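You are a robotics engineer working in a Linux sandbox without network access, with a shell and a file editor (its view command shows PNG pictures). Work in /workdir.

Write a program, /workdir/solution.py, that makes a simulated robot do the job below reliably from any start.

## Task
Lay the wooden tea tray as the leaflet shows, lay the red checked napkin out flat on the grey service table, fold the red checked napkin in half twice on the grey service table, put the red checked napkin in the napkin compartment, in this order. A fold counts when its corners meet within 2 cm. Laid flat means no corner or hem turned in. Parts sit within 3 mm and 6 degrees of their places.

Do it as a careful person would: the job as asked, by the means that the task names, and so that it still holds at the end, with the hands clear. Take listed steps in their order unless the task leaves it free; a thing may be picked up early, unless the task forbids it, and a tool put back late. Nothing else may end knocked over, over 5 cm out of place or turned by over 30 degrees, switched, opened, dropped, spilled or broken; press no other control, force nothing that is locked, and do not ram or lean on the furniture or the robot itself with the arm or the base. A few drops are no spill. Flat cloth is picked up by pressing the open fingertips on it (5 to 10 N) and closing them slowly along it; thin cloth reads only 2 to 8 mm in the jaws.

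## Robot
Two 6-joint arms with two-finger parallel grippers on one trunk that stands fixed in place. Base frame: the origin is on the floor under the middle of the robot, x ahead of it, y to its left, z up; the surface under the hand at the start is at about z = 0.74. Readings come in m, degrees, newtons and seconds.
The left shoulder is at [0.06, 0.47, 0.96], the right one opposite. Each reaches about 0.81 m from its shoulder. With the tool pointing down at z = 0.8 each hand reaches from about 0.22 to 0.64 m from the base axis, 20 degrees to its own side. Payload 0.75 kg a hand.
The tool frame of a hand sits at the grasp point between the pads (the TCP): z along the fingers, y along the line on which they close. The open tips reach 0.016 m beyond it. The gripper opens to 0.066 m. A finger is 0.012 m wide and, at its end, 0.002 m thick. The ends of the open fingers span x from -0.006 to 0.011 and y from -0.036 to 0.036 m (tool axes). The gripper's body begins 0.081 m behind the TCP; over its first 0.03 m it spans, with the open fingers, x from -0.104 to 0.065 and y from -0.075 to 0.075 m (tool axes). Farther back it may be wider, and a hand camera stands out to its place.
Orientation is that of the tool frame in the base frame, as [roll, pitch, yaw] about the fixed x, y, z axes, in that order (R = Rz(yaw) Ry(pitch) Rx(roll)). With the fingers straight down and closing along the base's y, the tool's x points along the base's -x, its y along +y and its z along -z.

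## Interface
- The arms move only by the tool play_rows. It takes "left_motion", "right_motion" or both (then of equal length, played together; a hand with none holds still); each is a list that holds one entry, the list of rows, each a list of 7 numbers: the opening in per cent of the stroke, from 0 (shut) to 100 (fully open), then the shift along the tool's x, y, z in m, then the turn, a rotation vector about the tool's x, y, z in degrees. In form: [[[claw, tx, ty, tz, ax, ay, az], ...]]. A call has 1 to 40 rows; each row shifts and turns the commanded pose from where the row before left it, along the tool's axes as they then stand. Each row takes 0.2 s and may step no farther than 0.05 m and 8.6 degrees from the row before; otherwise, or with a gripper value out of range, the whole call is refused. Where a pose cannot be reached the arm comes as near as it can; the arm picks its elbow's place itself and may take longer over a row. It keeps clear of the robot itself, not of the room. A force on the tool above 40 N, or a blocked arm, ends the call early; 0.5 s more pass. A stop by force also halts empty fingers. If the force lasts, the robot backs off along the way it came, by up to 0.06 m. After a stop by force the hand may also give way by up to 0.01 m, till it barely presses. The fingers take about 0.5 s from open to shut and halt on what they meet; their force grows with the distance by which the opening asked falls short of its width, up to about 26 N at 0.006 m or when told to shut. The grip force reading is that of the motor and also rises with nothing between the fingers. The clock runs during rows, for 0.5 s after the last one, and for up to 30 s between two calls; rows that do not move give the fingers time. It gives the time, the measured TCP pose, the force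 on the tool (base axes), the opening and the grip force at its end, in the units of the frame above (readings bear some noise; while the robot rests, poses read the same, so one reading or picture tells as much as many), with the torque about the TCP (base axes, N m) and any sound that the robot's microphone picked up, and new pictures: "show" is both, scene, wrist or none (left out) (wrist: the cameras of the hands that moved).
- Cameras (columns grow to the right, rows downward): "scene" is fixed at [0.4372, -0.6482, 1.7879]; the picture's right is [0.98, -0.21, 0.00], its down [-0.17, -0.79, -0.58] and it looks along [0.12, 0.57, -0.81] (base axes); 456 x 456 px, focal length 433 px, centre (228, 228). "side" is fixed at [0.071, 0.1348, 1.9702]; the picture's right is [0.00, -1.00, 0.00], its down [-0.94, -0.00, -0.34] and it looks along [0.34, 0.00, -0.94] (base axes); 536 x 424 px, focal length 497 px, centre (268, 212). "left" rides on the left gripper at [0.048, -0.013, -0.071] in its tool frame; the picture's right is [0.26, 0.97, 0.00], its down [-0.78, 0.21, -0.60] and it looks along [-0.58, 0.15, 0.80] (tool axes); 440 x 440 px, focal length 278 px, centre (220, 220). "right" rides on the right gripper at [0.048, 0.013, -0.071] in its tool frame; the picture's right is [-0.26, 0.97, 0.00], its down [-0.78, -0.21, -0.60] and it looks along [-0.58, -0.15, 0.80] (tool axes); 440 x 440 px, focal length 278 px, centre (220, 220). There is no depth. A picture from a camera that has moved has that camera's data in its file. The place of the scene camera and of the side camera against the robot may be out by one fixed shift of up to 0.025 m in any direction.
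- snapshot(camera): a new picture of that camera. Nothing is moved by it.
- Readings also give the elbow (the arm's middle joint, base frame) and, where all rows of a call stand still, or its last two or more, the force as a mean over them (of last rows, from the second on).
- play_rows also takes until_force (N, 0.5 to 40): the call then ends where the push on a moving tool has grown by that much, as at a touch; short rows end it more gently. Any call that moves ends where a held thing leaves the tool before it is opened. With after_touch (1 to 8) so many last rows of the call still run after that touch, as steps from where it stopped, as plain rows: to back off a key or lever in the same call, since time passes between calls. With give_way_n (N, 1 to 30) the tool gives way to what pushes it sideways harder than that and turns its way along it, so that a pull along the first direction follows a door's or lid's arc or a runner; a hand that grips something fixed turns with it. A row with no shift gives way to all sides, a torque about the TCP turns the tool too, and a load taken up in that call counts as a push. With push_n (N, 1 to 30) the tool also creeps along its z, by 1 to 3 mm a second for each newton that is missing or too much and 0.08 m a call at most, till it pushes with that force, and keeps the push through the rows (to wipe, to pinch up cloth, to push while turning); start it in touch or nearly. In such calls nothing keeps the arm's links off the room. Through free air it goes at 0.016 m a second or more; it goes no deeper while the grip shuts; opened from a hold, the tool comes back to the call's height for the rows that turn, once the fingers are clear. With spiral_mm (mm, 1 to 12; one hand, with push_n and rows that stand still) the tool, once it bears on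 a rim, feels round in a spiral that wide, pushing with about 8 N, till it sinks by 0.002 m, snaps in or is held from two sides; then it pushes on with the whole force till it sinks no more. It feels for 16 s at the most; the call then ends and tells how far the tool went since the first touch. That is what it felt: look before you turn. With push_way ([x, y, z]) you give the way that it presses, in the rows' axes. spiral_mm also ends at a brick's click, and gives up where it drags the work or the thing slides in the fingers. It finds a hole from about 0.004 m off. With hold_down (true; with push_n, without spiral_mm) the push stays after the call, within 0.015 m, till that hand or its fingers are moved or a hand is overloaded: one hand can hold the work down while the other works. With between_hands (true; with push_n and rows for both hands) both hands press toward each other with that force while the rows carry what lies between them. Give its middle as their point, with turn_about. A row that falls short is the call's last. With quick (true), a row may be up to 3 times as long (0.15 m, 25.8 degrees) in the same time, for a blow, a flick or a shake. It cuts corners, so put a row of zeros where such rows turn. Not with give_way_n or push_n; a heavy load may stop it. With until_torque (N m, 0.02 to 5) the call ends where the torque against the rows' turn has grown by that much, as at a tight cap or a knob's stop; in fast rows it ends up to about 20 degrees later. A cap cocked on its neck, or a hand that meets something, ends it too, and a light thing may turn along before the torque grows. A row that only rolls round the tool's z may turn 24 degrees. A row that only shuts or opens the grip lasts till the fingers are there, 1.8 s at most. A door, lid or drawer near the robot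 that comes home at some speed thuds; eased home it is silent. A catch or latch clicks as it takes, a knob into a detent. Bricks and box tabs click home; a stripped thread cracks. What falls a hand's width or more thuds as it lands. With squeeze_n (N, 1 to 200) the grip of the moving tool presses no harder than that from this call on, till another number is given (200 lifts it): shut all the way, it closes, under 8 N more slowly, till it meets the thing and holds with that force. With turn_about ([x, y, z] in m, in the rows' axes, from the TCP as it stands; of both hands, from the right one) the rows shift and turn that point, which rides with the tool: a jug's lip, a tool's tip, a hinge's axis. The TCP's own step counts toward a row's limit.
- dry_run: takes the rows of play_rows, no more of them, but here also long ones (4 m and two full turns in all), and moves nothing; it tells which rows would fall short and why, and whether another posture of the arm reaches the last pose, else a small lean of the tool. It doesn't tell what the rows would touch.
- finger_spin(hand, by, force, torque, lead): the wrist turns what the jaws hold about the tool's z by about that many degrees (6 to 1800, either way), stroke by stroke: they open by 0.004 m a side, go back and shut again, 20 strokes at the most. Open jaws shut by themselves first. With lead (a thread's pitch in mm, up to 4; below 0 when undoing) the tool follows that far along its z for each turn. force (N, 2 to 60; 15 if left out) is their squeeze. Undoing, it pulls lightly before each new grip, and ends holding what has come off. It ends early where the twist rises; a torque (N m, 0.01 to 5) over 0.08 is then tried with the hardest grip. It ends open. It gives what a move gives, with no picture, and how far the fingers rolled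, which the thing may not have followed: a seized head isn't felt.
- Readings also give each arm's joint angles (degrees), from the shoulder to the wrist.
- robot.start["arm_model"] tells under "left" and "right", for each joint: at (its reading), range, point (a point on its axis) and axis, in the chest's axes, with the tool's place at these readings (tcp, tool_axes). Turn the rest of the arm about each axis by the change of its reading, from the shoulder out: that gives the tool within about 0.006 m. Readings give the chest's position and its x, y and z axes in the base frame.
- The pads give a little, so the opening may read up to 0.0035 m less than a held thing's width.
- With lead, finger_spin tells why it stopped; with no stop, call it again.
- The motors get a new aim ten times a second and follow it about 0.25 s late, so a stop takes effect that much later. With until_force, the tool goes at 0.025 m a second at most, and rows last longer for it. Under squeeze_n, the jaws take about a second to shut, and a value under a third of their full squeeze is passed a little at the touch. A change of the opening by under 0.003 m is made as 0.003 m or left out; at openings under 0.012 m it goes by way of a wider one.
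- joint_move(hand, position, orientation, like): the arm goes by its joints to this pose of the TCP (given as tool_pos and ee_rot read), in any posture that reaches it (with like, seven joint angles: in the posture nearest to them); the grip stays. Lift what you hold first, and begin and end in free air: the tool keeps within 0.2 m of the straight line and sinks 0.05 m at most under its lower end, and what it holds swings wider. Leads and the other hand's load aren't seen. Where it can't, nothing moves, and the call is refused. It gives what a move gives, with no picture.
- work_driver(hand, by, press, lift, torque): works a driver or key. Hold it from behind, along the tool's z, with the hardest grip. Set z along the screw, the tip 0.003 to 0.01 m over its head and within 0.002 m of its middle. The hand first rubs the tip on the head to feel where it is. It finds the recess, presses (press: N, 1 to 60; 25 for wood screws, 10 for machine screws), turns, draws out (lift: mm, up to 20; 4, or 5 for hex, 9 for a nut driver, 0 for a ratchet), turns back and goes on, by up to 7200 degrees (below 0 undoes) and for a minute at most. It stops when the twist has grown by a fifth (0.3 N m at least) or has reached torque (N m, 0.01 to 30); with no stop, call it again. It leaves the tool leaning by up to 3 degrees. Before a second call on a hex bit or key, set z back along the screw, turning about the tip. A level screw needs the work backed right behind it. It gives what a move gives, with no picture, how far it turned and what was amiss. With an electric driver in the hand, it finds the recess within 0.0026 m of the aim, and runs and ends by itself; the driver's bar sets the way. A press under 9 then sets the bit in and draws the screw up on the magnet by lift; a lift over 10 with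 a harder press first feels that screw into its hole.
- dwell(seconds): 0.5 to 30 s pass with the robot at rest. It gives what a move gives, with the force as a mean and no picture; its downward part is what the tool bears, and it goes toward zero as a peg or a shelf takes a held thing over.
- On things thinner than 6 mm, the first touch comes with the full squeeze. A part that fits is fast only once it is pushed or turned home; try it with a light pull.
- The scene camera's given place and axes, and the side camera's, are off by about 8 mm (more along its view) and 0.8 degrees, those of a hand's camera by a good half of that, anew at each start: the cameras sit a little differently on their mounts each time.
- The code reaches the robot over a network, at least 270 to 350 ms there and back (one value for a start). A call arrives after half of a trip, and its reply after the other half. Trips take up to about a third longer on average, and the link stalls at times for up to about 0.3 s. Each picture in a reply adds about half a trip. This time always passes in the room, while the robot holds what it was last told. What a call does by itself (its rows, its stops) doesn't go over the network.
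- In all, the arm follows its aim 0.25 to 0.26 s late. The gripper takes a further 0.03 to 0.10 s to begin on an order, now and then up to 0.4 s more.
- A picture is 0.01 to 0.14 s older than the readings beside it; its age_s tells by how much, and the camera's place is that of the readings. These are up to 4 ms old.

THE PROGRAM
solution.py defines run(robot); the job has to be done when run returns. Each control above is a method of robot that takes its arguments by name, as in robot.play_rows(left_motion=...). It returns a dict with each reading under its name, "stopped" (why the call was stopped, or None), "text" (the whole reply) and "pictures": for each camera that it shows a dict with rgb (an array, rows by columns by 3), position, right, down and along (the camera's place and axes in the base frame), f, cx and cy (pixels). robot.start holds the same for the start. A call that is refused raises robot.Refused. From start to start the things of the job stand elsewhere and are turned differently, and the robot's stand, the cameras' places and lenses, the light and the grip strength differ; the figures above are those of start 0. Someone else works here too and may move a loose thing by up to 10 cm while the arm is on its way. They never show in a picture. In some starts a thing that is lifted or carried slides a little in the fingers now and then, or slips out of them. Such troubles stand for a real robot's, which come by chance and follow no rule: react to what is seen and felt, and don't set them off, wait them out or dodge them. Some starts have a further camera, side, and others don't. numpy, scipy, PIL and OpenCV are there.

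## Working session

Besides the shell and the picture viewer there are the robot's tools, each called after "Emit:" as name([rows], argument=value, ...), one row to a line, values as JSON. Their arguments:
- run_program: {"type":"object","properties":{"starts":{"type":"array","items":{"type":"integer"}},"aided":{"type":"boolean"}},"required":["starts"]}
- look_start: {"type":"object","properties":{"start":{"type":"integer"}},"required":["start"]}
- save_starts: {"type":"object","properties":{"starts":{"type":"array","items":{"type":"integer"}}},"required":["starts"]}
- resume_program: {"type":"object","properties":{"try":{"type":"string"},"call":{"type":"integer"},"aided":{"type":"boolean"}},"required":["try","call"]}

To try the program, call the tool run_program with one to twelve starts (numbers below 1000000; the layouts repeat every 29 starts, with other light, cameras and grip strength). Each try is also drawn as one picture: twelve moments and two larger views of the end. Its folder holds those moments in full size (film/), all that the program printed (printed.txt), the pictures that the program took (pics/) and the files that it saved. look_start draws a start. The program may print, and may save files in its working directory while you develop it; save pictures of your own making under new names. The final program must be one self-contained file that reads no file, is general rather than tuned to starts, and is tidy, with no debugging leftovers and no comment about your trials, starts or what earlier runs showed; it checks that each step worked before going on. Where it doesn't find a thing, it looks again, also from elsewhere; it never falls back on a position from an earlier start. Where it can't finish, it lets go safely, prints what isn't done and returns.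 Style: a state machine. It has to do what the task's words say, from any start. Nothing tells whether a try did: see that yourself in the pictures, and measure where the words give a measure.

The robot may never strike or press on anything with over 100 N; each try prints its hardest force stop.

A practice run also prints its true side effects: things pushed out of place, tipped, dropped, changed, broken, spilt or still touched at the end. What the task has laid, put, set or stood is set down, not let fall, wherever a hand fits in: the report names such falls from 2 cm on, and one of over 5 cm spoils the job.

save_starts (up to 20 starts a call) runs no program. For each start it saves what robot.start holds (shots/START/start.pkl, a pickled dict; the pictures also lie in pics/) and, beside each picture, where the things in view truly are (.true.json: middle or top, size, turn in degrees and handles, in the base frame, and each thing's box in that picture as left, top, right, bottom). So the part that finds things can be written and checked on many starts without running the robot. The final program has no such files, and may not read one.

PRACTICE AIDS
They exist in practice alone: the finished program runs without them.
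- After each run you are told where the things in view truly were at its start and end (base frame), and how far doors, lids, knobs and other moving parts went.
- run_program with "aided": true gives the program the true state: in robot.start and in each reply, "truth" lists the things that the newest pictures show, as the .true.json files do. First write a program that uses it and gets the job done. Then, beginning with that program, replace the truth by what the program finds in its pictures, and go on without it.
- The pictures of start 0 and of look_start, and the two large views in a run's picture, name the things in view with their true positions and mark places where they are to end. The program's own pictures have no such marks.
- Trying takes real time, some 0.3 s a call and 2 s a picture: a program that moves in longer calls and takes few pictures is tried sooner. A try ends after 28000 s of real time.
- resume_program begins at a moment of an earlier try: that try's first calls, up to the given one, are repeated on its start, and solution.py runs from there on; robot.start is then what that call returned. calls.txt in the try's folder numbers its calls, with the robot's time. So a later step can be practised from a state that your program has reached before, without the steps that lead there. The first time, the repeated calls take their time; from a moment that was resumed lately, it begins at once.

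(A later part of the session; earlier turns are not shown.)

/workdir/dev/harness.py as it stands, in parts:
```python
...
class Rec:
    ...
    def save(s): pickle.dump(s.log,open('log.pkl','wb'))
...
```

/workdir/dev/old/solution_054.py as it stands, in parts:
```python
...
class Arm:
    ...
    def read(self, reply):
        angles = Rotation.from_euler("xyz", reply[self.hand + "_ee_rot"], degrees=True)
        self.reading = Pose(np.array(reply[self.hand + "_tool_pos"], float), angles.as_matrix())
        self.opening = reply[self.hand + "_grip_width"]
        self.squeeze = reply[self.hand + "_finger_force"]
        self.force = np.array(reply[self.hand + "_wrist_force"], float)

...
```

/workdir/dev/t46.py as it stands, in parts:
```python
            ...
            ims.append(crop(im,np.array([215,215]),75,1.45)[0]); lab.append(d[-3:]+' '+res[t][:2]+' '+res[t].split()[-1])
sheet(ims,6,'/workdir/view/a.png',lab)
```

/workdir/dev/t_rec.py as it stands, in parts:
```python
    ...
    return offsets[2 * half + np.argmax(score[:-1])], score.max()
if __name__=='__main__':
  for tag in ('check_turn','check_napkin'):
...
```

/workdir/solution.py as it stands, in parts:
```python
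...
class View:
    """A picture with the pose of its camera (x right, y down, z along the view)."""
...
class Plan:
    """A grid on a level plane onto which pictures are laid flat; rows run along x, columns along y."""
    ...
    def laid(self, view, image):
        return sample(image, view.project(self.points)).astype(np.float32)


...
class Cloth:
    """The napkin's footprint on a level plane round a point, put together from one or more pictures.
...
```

```bash
cd /workdir/runs; ls 054_start260 054_start260/pics | head -150 | tr '\n' ' '; echo; ls 054_start267/pics | tr '\n' ' '
```

```text
054_start260: calls.txt film film.png pics printed.txt solution.py  054_start260/pics: 000_left.json 000_left.png 000_right.json 000_right.png 000_scene.json 000_scene.png 000_side.json 000_side.png 001_left.json 001_left.png 001_right.json 001_right.png 002_right.json 002_right.png 004_right.json 004_right.png 005_right.json 005_right.png 007_right.json 007_right.png 010_left.json 010_left.png 012_left.json 012_left.png 013_left.json 013_left.png 017_left.json 017_left.png 018_left.json 018_left.png 020_left.json 020_left.png 020_right.json 020_right.png 021_left.json 021_left.png 021_right.json 021_right.png 023_left.json 023_left.png 023_right.json 023_right.png 026_left.json 026_left.png 027_left.json 027_left.png 037_left.json 037_left.png 039_left.json 039_left.png 045_left.json 045_left.png 047_right.json 047_right.png 049_right.json 049_right.png 059_right.json 059_right.png 060_right.json 060_right.png 074_right.json 074_right.png 085_right.json 085_right.png 087_left.json 087_left.png 089_left.json 089_left.png 097_left.json 097_left.png 098_left.json 098_left.png 103_left.json 103_left.png 105_right.json 105_right.png 107_right.json 107_right.png 116_right.json 116_right.png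 117_right.json 117_right.png 131_right.json 131_right.png 132_right.json 132_right.png 142_right.json 142_right.png 144_left.json 144_left.png 146_left.json 146_left.png 153_left.json 153_left.png 154_left.json 154_left.png 159_left.json 159_left.png 161_right.json 161_right.png 162_right.json 162_right.png 171_right.json 171_right.png 172_right.json 172_right.png 180_right.json 180_right.png 182_left.json 182_left.png 183_left.json 183_left.png 191_left.json 191_left.png 192_left.json 192_left.png 197_left.json 197_left.png 199_right.json 199_right.png 200_right.json 200_right.png 208_right.json 208_right.png 209_right.json 209_right.png 220_right.json 220_right.png 221_left.json 221_left.png 221_right.json 221_right.png 222_left.json 222_left.png 222_right.json 222_right.png 223_left.json 223_left.png 223_right.json 223_right.png 231_left.json 
000_left.json 000_left.png 000_right.json 000_right.png 000_scene.json 000_scene.png 000_side.json 000_side.png 001_left.json 001_left.png 001_right.json 001_right.png 002_right.json 002_right.png 004_right.json 004_right.png 005_right.json 005_right.png 007_right.json 007_right.png 010_left.json 010_left.png 012_left.json 012_left.png 013_left.json 013_left.png 015_left.json 015_left.png 018_left.json 018_left.png 019_left.json 019_left.png 021_left.json 021_left.png 022_left.json 022_left.png 024_left.json 024_left.png 025_left.json 025_left.png 025_right.json 025_right.png 027_left.json 027_left.png 027_right.json 027_right.png 028_left.json 028_left.png 028_right.json 028_right.png 031_left.json 031_left.png 032_left.json 032_left.png 041_left.json 041_left.png 043_left.json 043_left.png 049_left.json 049_left.png 051_right.json 051_right.png 053_right.json 053_right.png 063_right.json 063_right.png 064_right.json 064_right.png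 076_right.json 076_right.png 087_right.json 087_right.png 098_right.json 098_right.png 101_left.json 101_left.png 102_left.json 102_left.png 109_left.json 109_left.png 110_left.json 110_left.png 113_left.json 113_left.png 114_left.json 114_left.png 116_left.json 116_left.png 117_left.json 117_left.png 118_left.json 118_left.png 121_right.json 121_right.png 123_left.json 123_left.png 124_left.json 124_left.png 125_left.json 125_left.png 127_left.json 127_left.png 128_left.json 128_left.png 130_right.json 130_right.png 132_right.json 132_right.png 133_right.json 133_right.png 134_right.json 134_right.png 137_left.json 137_left.png 138_left.json 138_left.png 139_left.json 139_left.png 140_left.json 140_left.png 142_left.json 142_left.png 144_right.json 144_right.png 146_left.json 146_left.png 148_left.json 148_left.png 149_left.json 149_left.png 150_left.json 150_left.png 151_left.json 151_left.png 154_right.json 154_right.png 155_right.json 155_right.png 156_right.json 156_right.png 157_right.json 157_right.png 160_left.json 160_left.png 161_left.json 161_left.png 162_left.json 162_left.png 163_left.json 163_left.png 164_left.json 164_left.png 167_right.json 167_right.png 169_left.json 169_left.png 170_left.json 170_left.png 171_left.json 171_left.png 172_left.json 172_left.png 174_left.json 174_left.png 176_right.json 176_right.png 177_right.json 177_right.png 178_right.json 178_right.png 180_right.json 180_right.png 182_left.json 182_left.png 183_left.json 183_left.png 184_left.json 184_left.png 185_left.json 185_left.png 186_left.json 186_left.png 189_right.json 189_right.png 191_left.json 191_left.png 192_left.json 192_left.png 193_left.json 193_left.png 194_left.json 194_left.png 195_left.json 195_left.png 198_right.json 198_right.png 199_right.json 199_right.png 200_right.json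 200_right.png 201_right.json 201_right.png 204_left.json 204_left.png 205_left.json 205_left.png 206_left.json 206_left.png 207_left.json 207_left.png 208_left.json 208_left.png 210_right.json 210_right.png 212_left.json 212_left.png 214_left.json 214_left.png 215_left.json 215_left.png 216_left.json 216_left.png 217_left.json 217_left.png 219_right.json 219_right.png 220_right.json 220_right.png 222_right.json 222_right.png 223_right.json 223_right.png 225_left.json 225_left.png 226_left.json 226_left.png 227_left.json 227_left.png 228_left.json 228_left.png 229_left.json 229_left.png 232_right.json 232_right.png 234_left.json 234_left.png 235_left.json 235_left.png 236_left.json 236_left.png 237_left.json 237_left.png 238_left.json 238_left.png 240_right.json 240_right.png 
```

View /workdir/runs/054_start260/film.png

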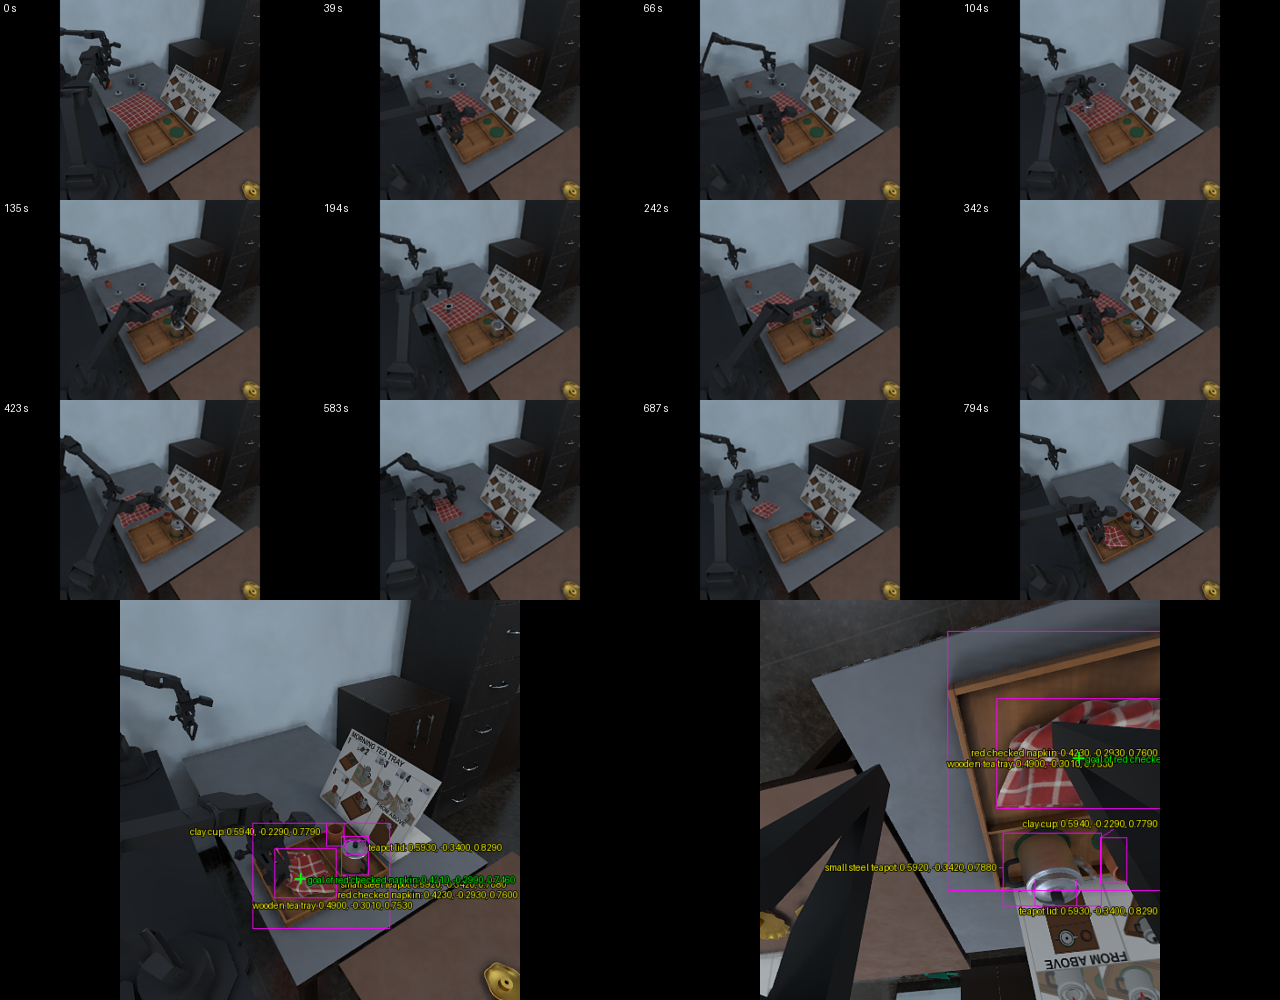

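View /workdir/runs/054_start267/film.png

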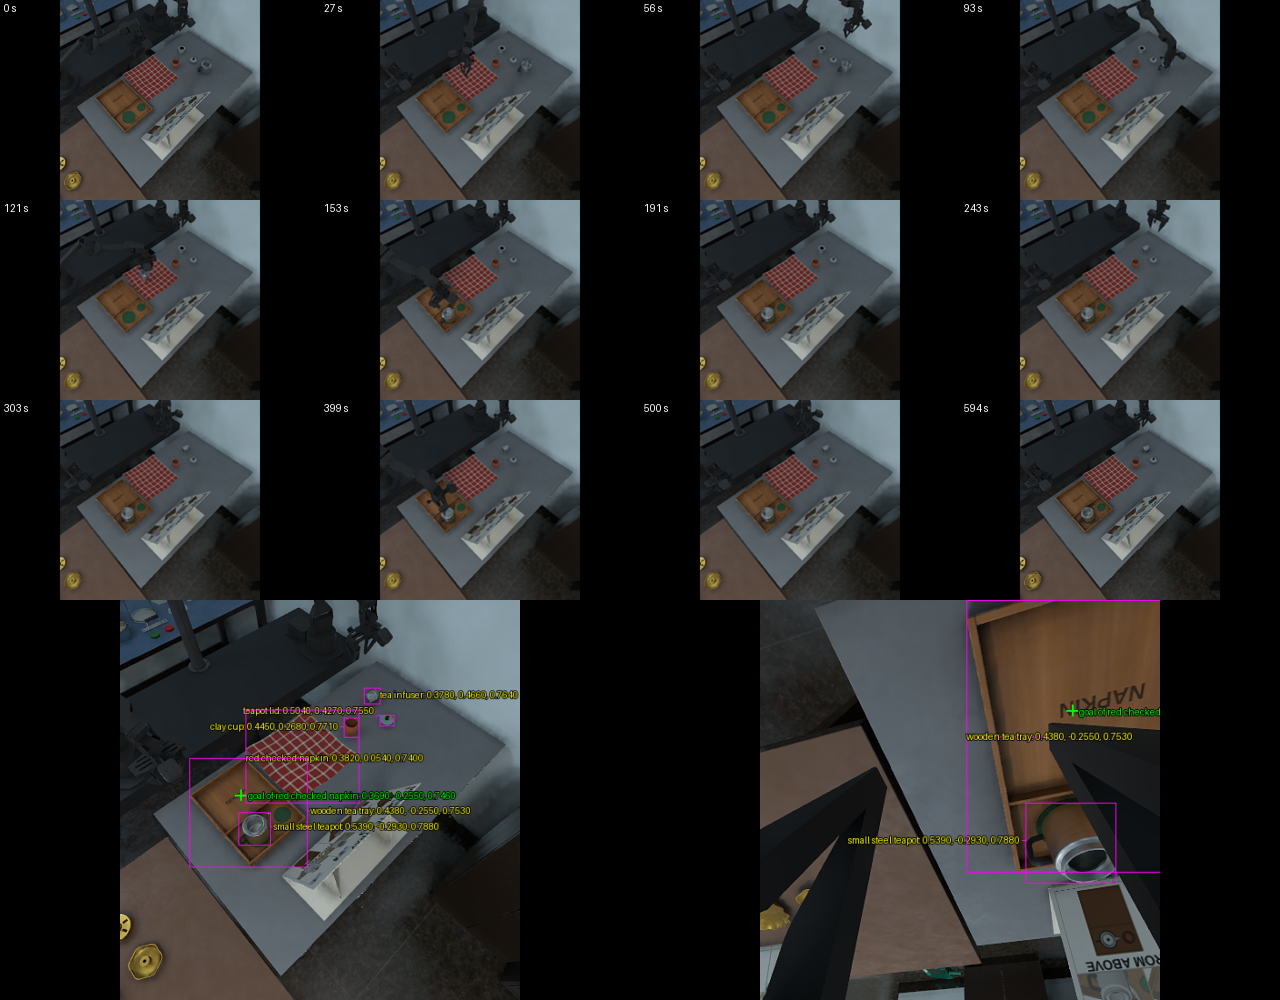

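```bash
cd /workdir/dev; cat > sheet.py <<'EOF'
"""sheet.py rundir names... : contact sheet of the program's pictures"""
import sys,glob,os
from PIL import Image,ImageDraw
d=glob.glob('/workdir/runs/'+sys.argv[1].replace('/','_start'))[0]
fs=sorted(glob.glob(d+'/pics/*.png'))
if len(sys.argv)==2: print(' '.join(os.path.basename(f)[:-4] for f in fs)); sys.exit()
sel=[]
for a in sys.argv[2:]:
    if '-' in a:
        lo,hi=map(int,a.split('-')); sel+=[f for f in fs if lo<=int(os.path.basename(f)[:3])<=hi]
    else: sel+=[f for f in fs if os.path.basename(f).startswith(a)]
n=len(sel); c=min(n,4 if n>6 else 3); s=440 if n<=6 else 360
im=Image.new('RGB',(c*s,((n+c-1)//c)*s))
for k,f in enumerate(sel):
    p=Image.open(f).convert('RGB').resize((s,s)); ImageDraw.Draw(p).text((4,4),os.path.basename(f),fill=(255,255,0)); im.paste(p,((k%c)*s,(k//c)*s))
im.save('/workdir/view/a.png')
EOF
python3 sheet.py 054/260 | tr ' ' '\n' | tail -32 | tr '\n' ' '; python3 sheet.py 054/267 109 110 113 114 116 117; cp ../view/a.png ../view/b.png; sed -n 100,116p ../runs/054_start267/calls.txt | cut -c1-200
```

```text
255_right 264_left 264_right 265_left 265_right 266_left 266_right 268_left 268_right 286_left 286_right 288_left 288_right 294_left 300_left 307_left 313_left 319_left 341_left 342_left 344_right 359_right 360_right 361_right 377_right 378_right 400_right 401_right 402_right 403_right 404_right 405_right 100 254.0 s play_rows
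101 258.7 s play_rows
102 264.2 s play_rows
103 267.7 s play_rows
104 272.5 s play_rows
105 275.3 s play_rows
106 277.7 s play_rows
107 281.1 s play_rows
108 284.0 s play_rows
109 287.1 s play_rows
110 291.2 s play_rows
111 294.3 s play_rows
112 296.6 s play_rows
113 299.4 s play_rows
114 302.7 s play_rows
115 305.7 s play_rows
116 308.7 s play_rows
```

View /workdir/view/b.png

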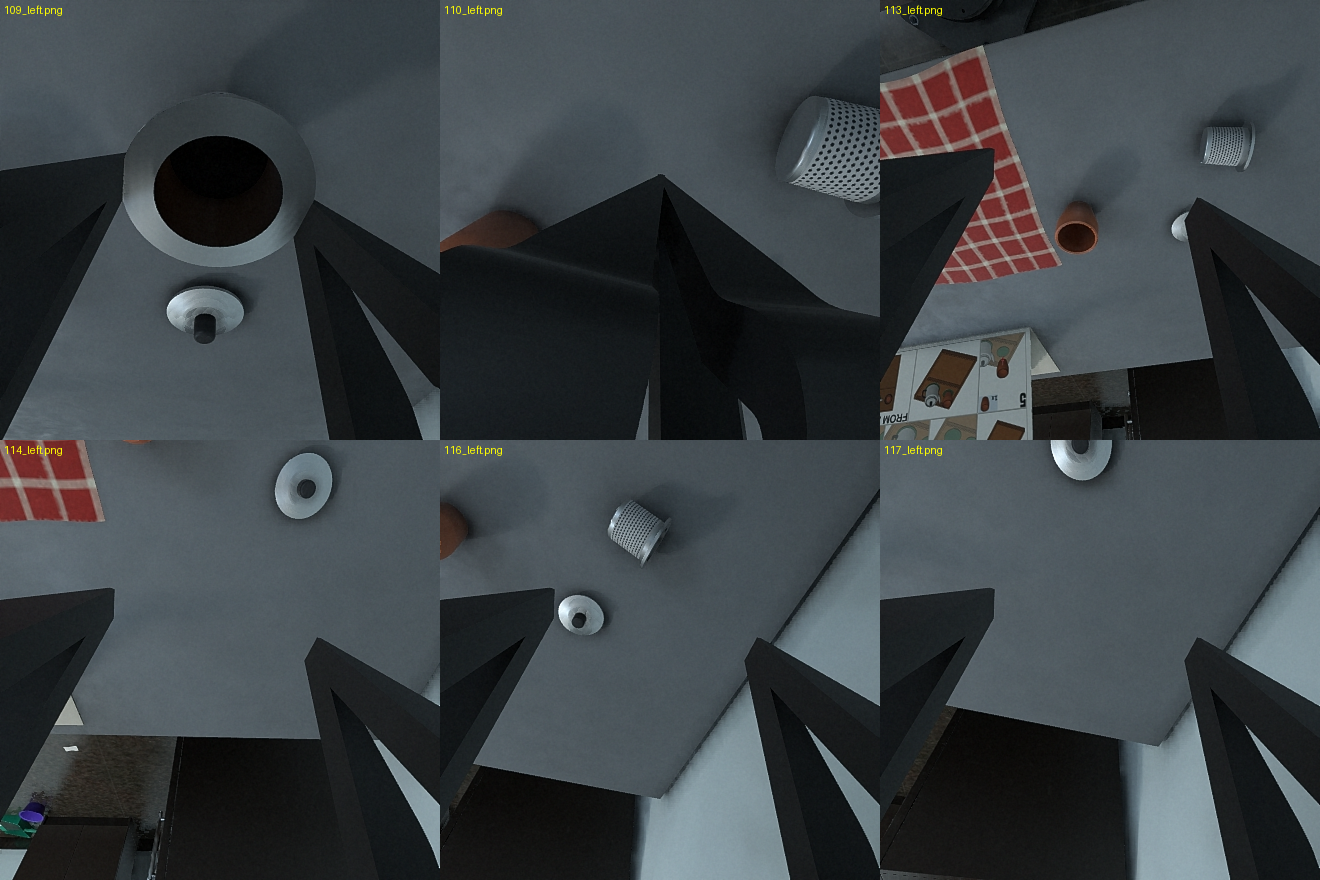

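```bash
cd /workdir/dev; python3 sheet.py 054/260 288 294 300 307 313 319 341 342 359 360 377 400
```

```text
(no output)
```

View /workdir/view/a.png

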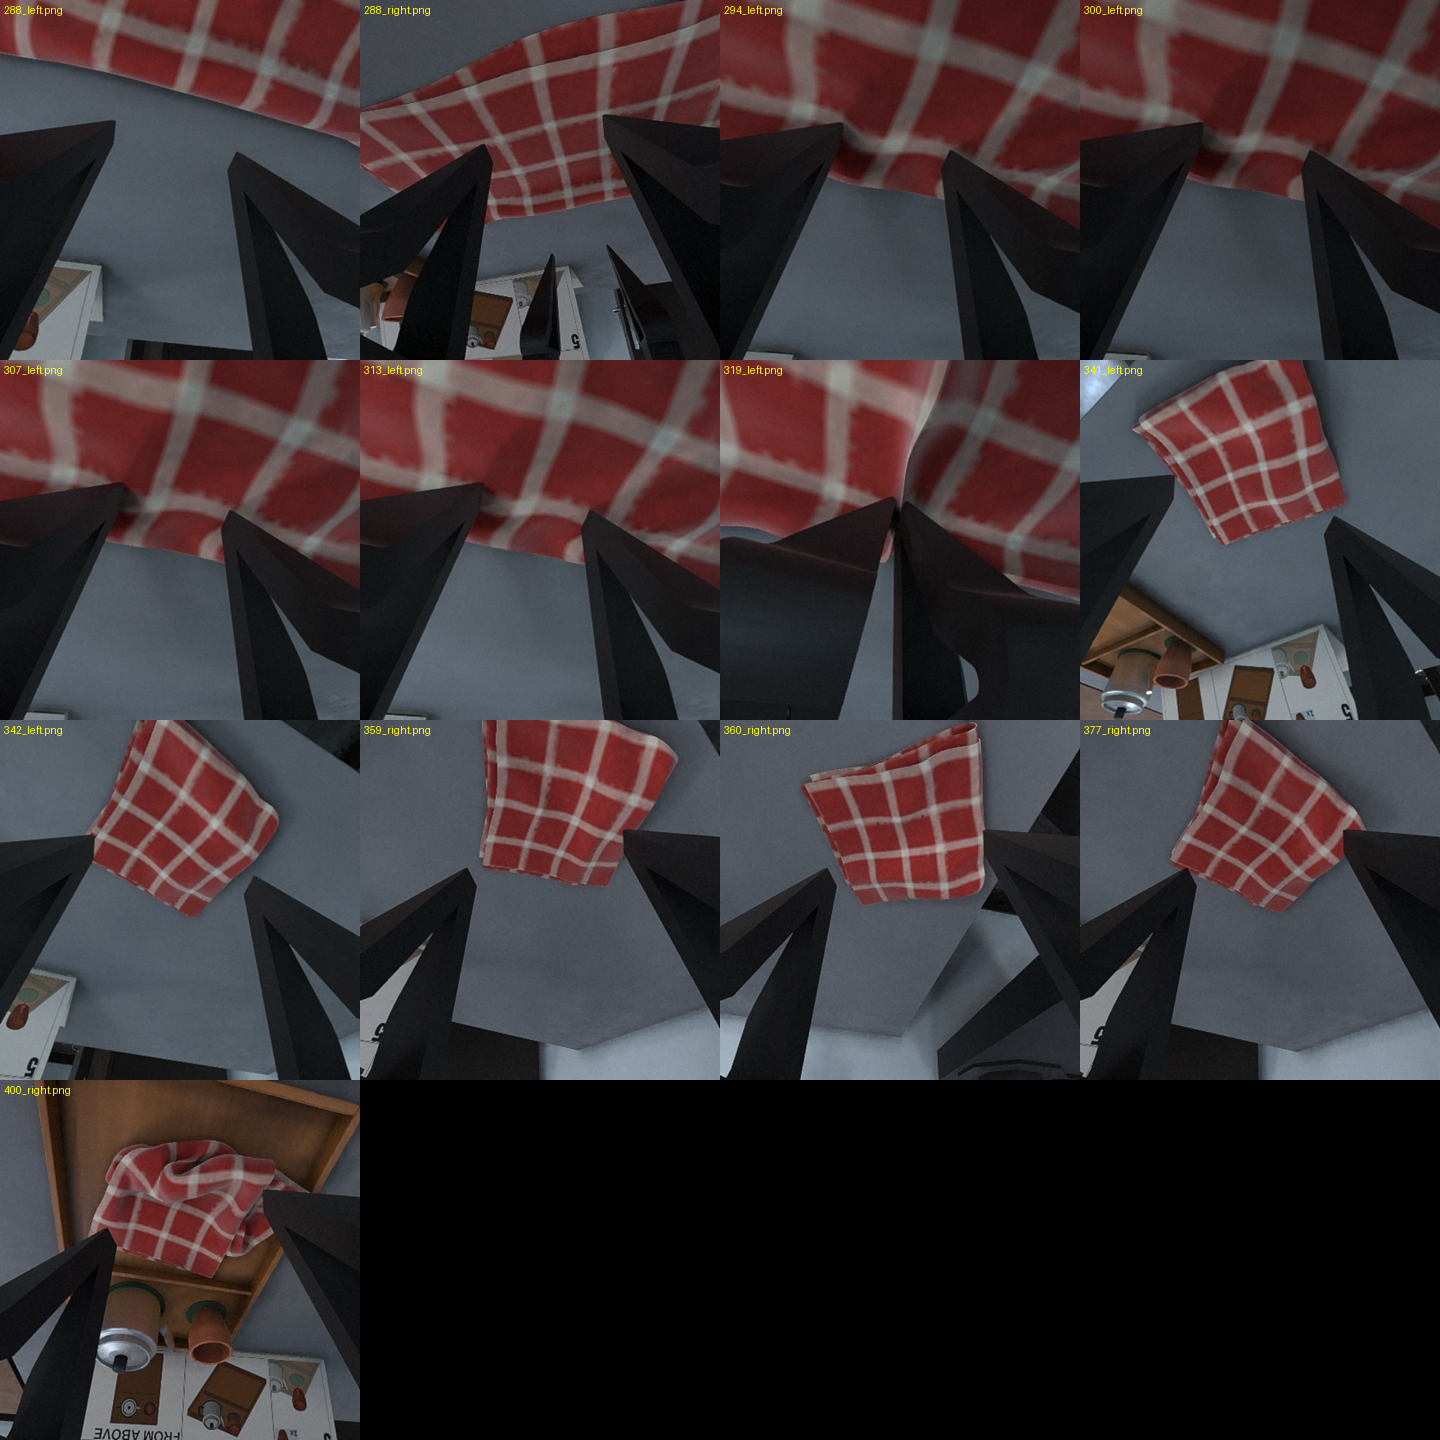

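```bash
cd /workdir/dev; cat > t_260.py <<'EOF'
import sys,json,glob; sys.path.insert(0,'/workdir')
import numpy as np, cv2
from PIL import Image
from solution import *
def load(d,n):
    j=json.load(open(f'{d}/pics/{n}.json')); j['rgb']=np.array(Image.open(f'{d}/pics/{n}.png').convert('RGB')); return j
d='/workdir/runs/054_start260'
print(json.load(open(d+'/pics/341_left.json')))
tiles=[]
for names in (['341_left'],['342_left'],['359_right'],['360_right'],['361_right'],['377_right'],['378_right'],['400_right']):
    vs=[View(load(d,n)) for n in names]
    near=np.array([0.42,0.04,0.74]) if names[0]<'4' else np.array([0.42,-0.3,0.74])
    c=Cloth(vs,near,0.2,0.744); print(names,c.centre.round(3),round(c.yaw,1),c.size.round(3),c.area)
    pl=Plan(near[:2]-0.18,near[:2]+0.18,0.001,0.744)
    im=np.dstack([pl.laid(vs[0],vs[0].rgb[...,k].astype(np.float32)) for k in range(3)])[::-1,::-1]
    tiles.append(np.clip(im*1.4,0,255).astype(np.uint8))
Image.fromarray(np.vstack([np.hstack(tiles[:4]),np.hstack(tiles[4:])])).save('/workdir/view/a.png')
EOF
python3 t_260.py; sed -n '290,356p' ../runs/054_start260/calls.txt | tr '\n' ';'
```

```text
{'position': [0.332, 0.1223, 0.9789], 'right': [0.5288, 0.8488, -0.0021], 'down': [0.689, -0.4277, 0.5851], 'along': [0.4957, -0.3109, -0.8109], 'f': 278.2, 'cx': 220.0, 'cy': 220.0, 'age_s': 0.04}
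['341_left'] [0.392 0.072 0.74 ] -6.6 [0.168 0.163] 0.025017750000000002
['342_left'] [0.394 0.075 0.74 ] -9.5 [0.163 0.168] 0.02531475
['359_right'] [0.394 0.021 0.74 ] 26.6 [0.155 0.16 ] 0.02237625
['360_right'] [0.395 0.018 0.74 ] 25.7 [0.158 0.166] 0.023973750000000002
['361_right'] [0.395 0.023 0.74 ] 29.4 [0.161 0.157] 0.023019750000000002
['377_right'] [0.427 0.022 0.74 ] 6.6 [0.159 0.161] 0.0232425
['378_right'] [0.427 0.021 0.74 ] 6.1 [0.16  0.168] 0.024156
['400_right'] [ 0.426 -0.306  0.74 ] -4.1 [0.173 0.217] 0.028327500000000002
290 622.8 s play_rows;291 626.1 s play_rows;292 627.6 s play_rows;293 631.3 s play_rows;294 637.0 s play_rows;295 640.4 s play_rows;296 643.6 s play_rows;297 645.9 s play_rows;298 648.1 s play_rows;299 652.3 s play_rows;300 653.6 s play_rows;301 654.8 s play_rows;302 656.8 s play_rows;303 658.3 s play_rows;304 659.7 s play_rows;305 661.1 s play_rows;306 662.5 s play_rows;307 663.9 s play_rows;308 669.4 s play_rows;309 672.1 s play_rows;310 675.2 s play_rows;311 678.4 s play_rows;312 681.9 s play_rows;313 686.7 s play_rows;314 690.0 s play_rows;315 694.2 s play_rows;316 695.5 s play_rows;317 696.7 s play_rows;318 698.8 s play_rows;319 700.1 s play_rows;320 701.5 s play_rows;321 703.0 s play_rows;322 704.5 s play_rows;323 705.9 s play_rows;324 707.3 s play_rows;325 710.3 s play_rows;326 713.1 s play_rows;327 717.5 s play_rows;328 720.8 s play_rows;329 724.2 s play_rows;330 729.4 s play_rows;331 733.6 s play_rows;332 735.2 s play_rows;333 736.4 s play_rows;334 738.4 s play_rows;335 739.8 s play_rows;336 740.8 s play_rows;337 742.4 s play_rows;338 743.6 s play_rows;339 745.1 s play_rows;340 746.4 s play_rows;341 748.6 s play_rows;342 751.7 s play_rows;343 754.5 s play_rows;344 756.7 s play_rows;345 760.9 s play_rows;346 763.0 s play_rows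;347 766.6 s play_rows;348 770.4 s play_rows;349 772.4 s play_rows;350 775.8 s play_rows;351 779.3 s play_rows;352 782.8 s play_rows;353 786.3 s play_rows;354 789.8 s play_rows;355 793.5 s play_rows;
```

View /workdir/view/a.png

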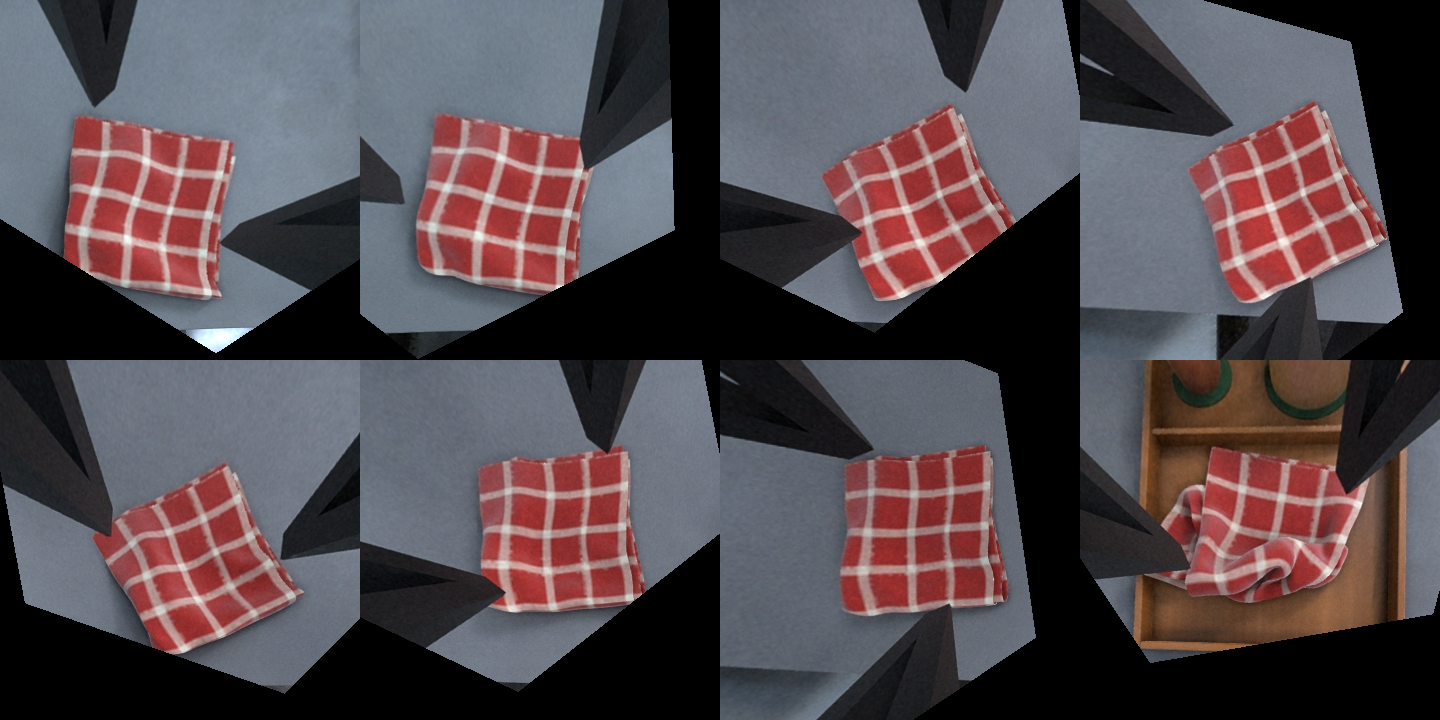

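```bash
cd /workdir/dev; python3 sheet.py 054/268 | tr ' ' '\n' | tail -42 | tr '\n' ' '; cat t_m.py; cat harness.py | head -120
```

```text
283_left 283_right 285_left 285_right 286_left 286_right 287_left 287_right 288_left 288_right 296_left 296_right 297_left 297_right 299_left 299_right 300_left 300_right 301_left 301_right 303_left 303_right 321_left 321_right 323_left 323_right 330_left 337_left 357_left 358_left 359_left 362_right 376_right 378_right 392_right 393_right 414_right 415_right 422_right 423_right 430_right 432_right from t_all import *
R=[]
for run in sys.argv[1:]:
    for d in sorted(glob.glob(f'/workdir/runs/{run}_start*')):
        try: r=row(d)
        except Exception as e: continue
        if 'tablem' in r and 'traym' in r:
            R.append((r['tablem'],r.get('wheelm',np.nan),r['traym'])); print(d[-12:],f(R[-1]),'| a',f(r['table'][[0,3,2,1],0]),'b',f(r['table'][[0,3,2,1],1]),'| a',f(r['wheel'][[0,3,2,1],0]),'b',f(r['wheel'][[0,3,2,1],1]))
R=np.array(R); print(len(R),'table<20',(R[:,0]<20).mean(),'wheel<20',(R[:,1]<20).mean(),'either',(R[:,:2].min(1)<20).mean(),'tray',(R[:,2]<20).mean())
"""Development only: records every reply of the robot."""
import pickle, time, sys, traceback, numpy as np, cv2
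class Rec:
    def __init__(s,robot):
        s._r=robot; s.truth={}; s.fresh={}; s.start=robot.start; s.Refused=robot.Refused; s.log=[]; s.tag='start'; s.n=0; s.last=robot.start
        s._add('start',{},robot.start,0)
    def _add(s,name,kw,r,dt):
        e={k:v for k,v in r.items() if k!='pictures'}
        e['pictures']={c:dict({k:v for k,v in p.items() if k!='rgb'},png=cv2.imencode('.png',p['rgb'],[cv2.IMWRITE_PNG_COMPRESSION,1])[1]) for c,p in r.get('pictures',{}).items()}
        e.update(call=name,kw=kw,tag=s.tag,real=dt,n=s.n)
        if name=='snapshot':
            for k,v in s.last.items():
                if k not in e: e[k]=v
        else: s.last={k:v for k,v in r.items() if k not in('pictures','truth')}
        if 'truth' in r: s.truth={**s.truth,**{t['name']:t for t in r['truth']}}; s.fresh={t['name']:t for t in r['truth']}
        s.log.append(e)
    def note(s,**kw): s.log[-1].setdefault('notes',{}).update(kw)
    def __getattr__(s,name):
        f=getattr(s._r,name)
        def g(**kw):
            t=time.time(); r=f(**kw); s.n+=1; s._add(name,kw,r,time.time()-t); return r
        return g
    def save(s): pickle.dump(s.log,open('log.pkl','wb'))
def wrap(fn):
    def run(robot):
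        r=Rec(robot); out=sys.stdout; f=open('out.txt','w'); sys.stdout=f; t=time.time()
        try: fn(r)
        except Exception: traceback.print_exc(file=f); traceback.print_exc(file=out)
        finally:
            sys.stdout=out; f.close(); r.save()
            L=open('out.txt').read().strip().split('\n'); print(L[-1][:200],'| real %.0f'%(time.time()-t))
    return run
```

```bash
cd /workdir/dev; cat > top.py <<'EOF'
"""top.py run/start x y half names... : top views of the program's pictures"""
import sys,json,glob; sys.path.insert(0,'/workdir')
import numpy as np, cv2
from PIL import Image, ImageDraw
exec(open('/workdir/dev/old/solution_054.py').read())
def load(d,n):
    j=json.load(open(f'{d}/pics/{n}.json')); j['rgb']=np.array(Image.open(f'{d}/pics/{n}.png').convert('RGB')); return j
if __name__=='__main__':
    d=glob.glob('/workdir/runs/'+sys.argv[1].replace('/','_start'))[0]
    tiles=[]
    for a in sys.argv[2:]:
        if ',' in a: x,y,half=map(float,a.split(',')); continue
        v=View(load(d,a)); near=np.array([x,y]); pl=Plan(near-half,near+half,half/220,0.745)
        im=np.dstack([pl.laid(v,v.rgb[...,k].astype(np.float32)) for k in range(3)])[::-1,::-1]
        im=Image.fromarray(np.clip(im*1.3,0,255).astype(np.uint8)); ImageDraw.Draw(im).text((4,4),a,fill=(255,255,0)); tiles.append(np.array(im))
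    while len(tiles)%3: tiles.append(0*tiles[0])
    Image.fromarray(np.vstack([np.hstack(tiles[k:k+3]) for k in range(0,len(tiles),3)])).save('/workdir/view/a.png')
EOF
python3 top.py 054/268 0.4,0.05,0.2 301_left 301_right 0.38,0.06,0.13 357_left 358_left 0.33,0.02,0.13 376_right 378_right 0.32,-0.305,0.13 414_right 422_right 430_right
```

```text
(no output)
```

View /workdir/view/a.png

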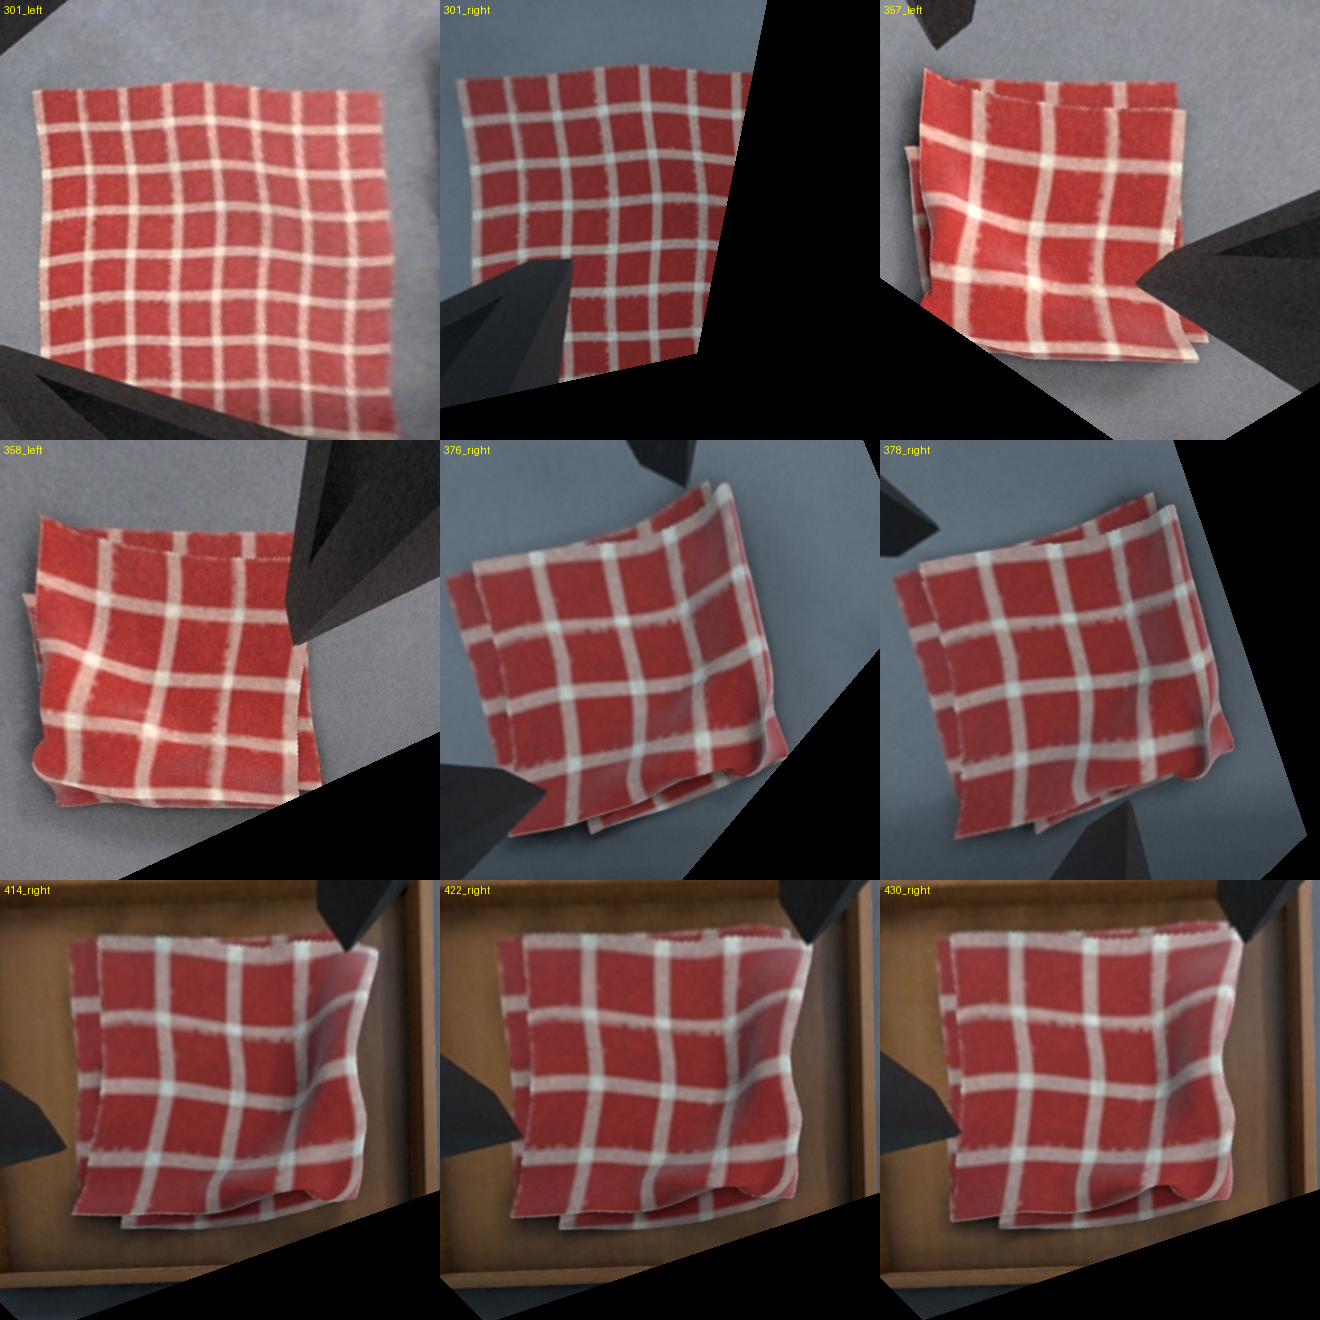

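```bash
cd /workdir/dev; cat t_all.py | head -70; cat n1.py; cat f1.py; ls /workdir/runs | cut -c1-3 | uniq -c | tail -22 | tr '\n' ' '
```

```text
"""per start: F1 offsets, then a/b offsets (0,3,2,1) on table, after wheel, in tray"""
import sys,glob,pickle,numpy as np,re
from t_stage import *
def row(d):
    S=stages(d); out=open(d+'/out.txt').read(); r={}
    if 'check_first_fold' in S:
        L=pickle.load(open(d+'/log.pkl','rb'))
        N=[t for e in L if e['tag']=='check_first_fold' for t in e.get('truth',[]) if t['name']=='red checked napkin']
        N=[n for n in N if np.linalg.norm(np.subtract(n['own_corners'][0],n['own_corners'][3]))<.1]
        if N:
            C=1000*np.array(N[0]['own_corners'])[:,:2]; r['f1']=np.r_[C[0]-C[3],C[1]-C[2]]
    m=re.findall(r'end right reach \S+ strip (\S+)',out); r['strip']=float(m[-1]) if len(m)>1 else np.nan
    for k,t in (('table','check_second_fold'),('wheel','check_turn'),('s0','stow0'),('s1','stow1'),('s2','stow2'),('s3','stow3'),('s4','stow4'),('tray','check_napkin')):
        if t in S: r[k]=offs(S[t]); r[k+'m']=mx(S[t])
    return r
f=lambda v:' '.join('%3.0f'%x for x in v)
if __name__=='__main__':
    o=[0,3,2,1]
    for run in sys.argv[1:]:
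        for d in sorted(glob.glob(f'/workdir/runs/{run}_start*')):
            r=row(d); s=d[-12:].replace('_start','/')
            if 'f1' in r: s+=' F1 '+f(r['f1'])+' st %2.0f'%r['strip']
            for k in ('table','tray'):
                if k in r: s+=' | a '+f(r[k][o,0])+' b '+f(r[k][o,1])+' M%3.0f'%r[k+'m']
            s+=' | 0-1: '+f([r[k][0,0]-r[k][1,0] for k in ('table','wheel','s0','s1','s2','s3','s4','tray') if k in r])
            print(s)
exec(open('/workdir/dev/dv.py').read())
DEV.napkin_only=True; DEV.verbose=False
DEV.trace=True
exec(open('/workdir/dev/dv.py').read())
DEV.napkin_only=False; DEV.verbose=True
     12 033      12 034      12 035      12 036      12 037      12 038      12 039      10 040      12 041      12 042      12 043      12 044      12 045      12 046      12 047      12 048      12 049      12 050      12 051       1 052       1 053      12 054 
```

```bash
cd /workdir/dev; cat dv.py; cat t_stage.py; python3 - <<'EOF'
import pickle
L=pickle.load(open('/workdir/runs/051_start240/log.pkl','rb'))
print([(e['n'],e['tag'],list(e['pictures'])) for e in L if e['pictures']][-14:])
print([ (e['n'],list(e['notes'])) for e in L if 'notes' in e])
EOF
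```

```text
import os,re,glob,pickle,sys
MOCK=os.getcwd()=='/tmp/mock'
def start_no():
    m=re.search(r'start(\d+)',os.getcwd()); return int(m.group(1)) if m else int(sys.argv[1])
def mm(v): return ','.join(str(int(round(x*1000))) for x in v)
class DEV:
    redone=0; want_redo=0; u=0
    napkin_only=False; verbose=True
    @staticmethod
    def begin(job):
        if not DEV.napkin_only: return 'find_tray'
        r=job.rig.robot; tray=stored_calibration(job.rig); S=Survey(job.rig); S.marks=[tray]; job.waiter=Waiter(S); job.folder=Folder(job.rig,job.waiter.room)
        for part,n in zip(PARTS,('small steel teapot','tea infuser','teapot lid','clay cup')):
            if n in r.truth: job.waiter.room.parts[part]=Pose(at_height(r.truth[n]['centre'],TABLE_Z))
        job.waiter.laid=[POT,INFUSER,FILLED_POT,LID,CUP]
        job.rig.follow({h:[HOME[h]] for h in HANDS},opening=FULL_OPENING,step=.045)
        return 'check_flat'
    @staticmethod
    def enter(job,state):
        r=job.rig.robot; r.tag=state
        if state=='check_second_fold': DEV.u=90
        if state=='take_napkin': DEV.u=180
        if DEV.verbose: print('STATE',state,'t %.0f'%r.last['time'],'n',r.n)
        return state
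    @staticmethod
    def seen(f,cloth,n):
        r=f.rig.robot; N=r.truth.get('red checked napkin')
        s='  saw%d c %s yaw %.0f size %s sides %s area %.3f hid %.2f'%(n,mm(cloth.centre[:2]),cloth.yaw,mm(cloth.size),mm(cloth.sides),cloth.area/NAPKIN_SIDE**2,cloth.hidden.mean())
        if N: s+=' | '+DEV.truth(r)
        print(s)
    @staticmethod
    def truth(r):
        N=r.truth['red checked napkin']; C=np.array(N['own_corners']); d=np.linalg.norm(C[:,None]-C,axis=2); P=C@spin(-DEV.u).T
        s='T c %s top %d open %s '%(mm(N['centre'][:2]),round(N['top_z']*1000-740),N['lies_open'])
        if d[0,3]<.2: s+='%s | %s'%(mm((P[0]-P[3])[:2]),mm((P[1]-P[2])[:2]))
        else: s+='sides '+mm([d[k,k-1] for k in range(4)])
        if d[0,1]<.2: s+=' | %s MAX %d'%(mm((P[2]-P[3])[:2]),round(d.max()*1000))
        return s
    @staticmethod
    def say(f,tag):
        r=f.rig.robot; r.tag=tag; r.snapshot(camera='scene')
        if r.truth: print('  ',tag,DEV.truth(r))
    @staticmethod
    def shut(f,span):
        if span.length<.2: t=f.rig.robot.tag; f.rig.robot.tag='shut2'; f.rig.robot.snapshot(camera='left'); f.rig.robot.tag=t
    @staticmethod
    def lifted(f,span):
        if span.length<.2: t=f.rig.robot.tag; f.rig.robot.tag='lift2'; f.rig.robot.snapshot(camera='right'); f.rig.robot.tag=t
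    deeper=(); trace=False
    @staticmethod
    def provoke(span,far,first):
        return span.through(span.end('left'),span.end('right')+.009*far) if first and start_no() in DEV.deeper else span
    @staticmethod
    def redo(span):
        if span.length<.2 and DEV.redone<DEV.want_redo: DEV.redone+=1; return True
def stored_calibration(rig):
    for f in sorted(glob.glob(f'/workdir/runs/*_start{start_no()}/log.pkl'))[::-1]:
        try: n=[e['notes'] for e in pickle.load(open(f,'rb')) if isinstance(e,dict) and 'cal' in e.get('notes',{})][-1]
        except Exception: continue
        n2=[e['notes'] for e in pickle.load(open(f,'rb')) if isinstance(e,dict) and 'cal2' in e.get('notes',{})]
        for h in HANDS: a=rig[h]; a.offsets,a.shift,p,R=n['cal'][h]; a.mount=Pose(p,R)
        if n2: n={'cal':n2[-1]['cal2'],'tray':n2[-1]['tray2']}
        for h in HANDS: a=rig[h]; a.offsets,a.shift,p,R=n['cal'][h]; a.mount=Pose(p,R)
        rig.robot.note(cal=n['cal'],tray=n['tray'],cal2=n['cal'],tray2=n['tray']); return Pose(*n['tray'])
    raise Trouble('no calibration')
def _pic(f,tag,cam):
    if not DEV.napkin_only: return
    r=f.rig.robot; t=r.tag; r.tag=tag; r.snapshot(camera=cam); r.tag=t
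DEV.pic=staticmethod(_pic)
"""corner offsets by stage, in the napkin's frame: a = toward the open side, b = away from the spine; relative to the corners' mean"""
import sys,glob,pickle,numpy as np
from common import *
def stages(d):
    L=pickle.load(open(d+'/log.pkl','rb')); S={}
    for e in L:
        N=[t for t in e.get('truth',[]) if t['name']=='red checked napkin']
        if N: S[e['tag']]=N[0]
    return S
def offs(N):
    C=np.array(N['own_corners'])[:,:2]; m=C.mean(0); dg=m-N['centre'][:2]; a=np.arctan2(dg[1],dg[0])-np.pi/4
    R=np.array([[np.cos(a),-np.sin(a)],[np.sin(a),np.cos(a)]]); return 1000*(C-m)@R
def mx(N): C=np.array(N['own_corners']); return 1000*np.linalg.norm(C[:,None]-C,axis=2).max()
if __name__=='__main__':
    A=[];names=[]
    for run in sys.argv[1:]:
        for d in sorted(glob.glob(f'/workdir/runs/{run}_start*')):
            S=stages(d); out=open(d+'/out.txt').read()
            if 'check_napkin' not in S or 'lower layer' in out: continue
            mid=S.get('check_turn') or S.get('take_napkin')
            st=[S['check_second_fold'],mid,S['check_napkin']]
            if mx(st[0])>28: continue
            A.append([offs(N) for N in st]); names.append(d[-12:])
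    A=np.array(A); np.set_printoptions(precision=1,suppress=True)
    print(len(A),'order 0 3 2 1')
    o=[0,3,2,1]
    for nm,X in (('table',A[:,0]),('wheel',A[:,1]),('tray',A[:,2]),('d wheel',A[:,1]-A[:,0]),('d stow',A[:,2]-A[:,1])):
        print('%8s'%nm,'a',X.mean(0)[o,0],'sd',X.std(0)[o,0],' b',X.mean(0)[o,1],'sd',X.std(0)[o,1],' 0-1 a %.1f sd %.1f'%((X[:,0,0]-X[:,1,0]).mean(),(X[:,0,0]-X[:,1,0]).std()))
[(192, 'check_flat', ['right', 'left']), (194, 'fold_once', ['right', 'left']), (210, 'check_first_fold', ['right', 'left']), (212, 'fold_again', ['right', 'left']), (218, 'fold_again', ['left']), (223, 'fold_again', ['left']), (225, 'fold_again', ['left']), (234, 'check_second_fold', ['left']), (235, 'check_second_fold', ['left']), (237, 'check_second_fold', ['right']), (251, 'check_turn', ['right']), (252, 'check_turn', ['right']), (271, 'check_napkin', ['right']), (272, 'check_napkin', ['right'])]
[(11, ['cal', 'tray']), (26, ['held', 'goal']), (40, ['held', 'goal']), (64, ['held', 'goal']), (79, ['held', 'goal']), (99, ['held', 'goal']), (115, ['held', 'goal']), (134, ['held', 'goal']), (169, ['held', 'goal']), (177, ['cal2', 'tray2'])]
```

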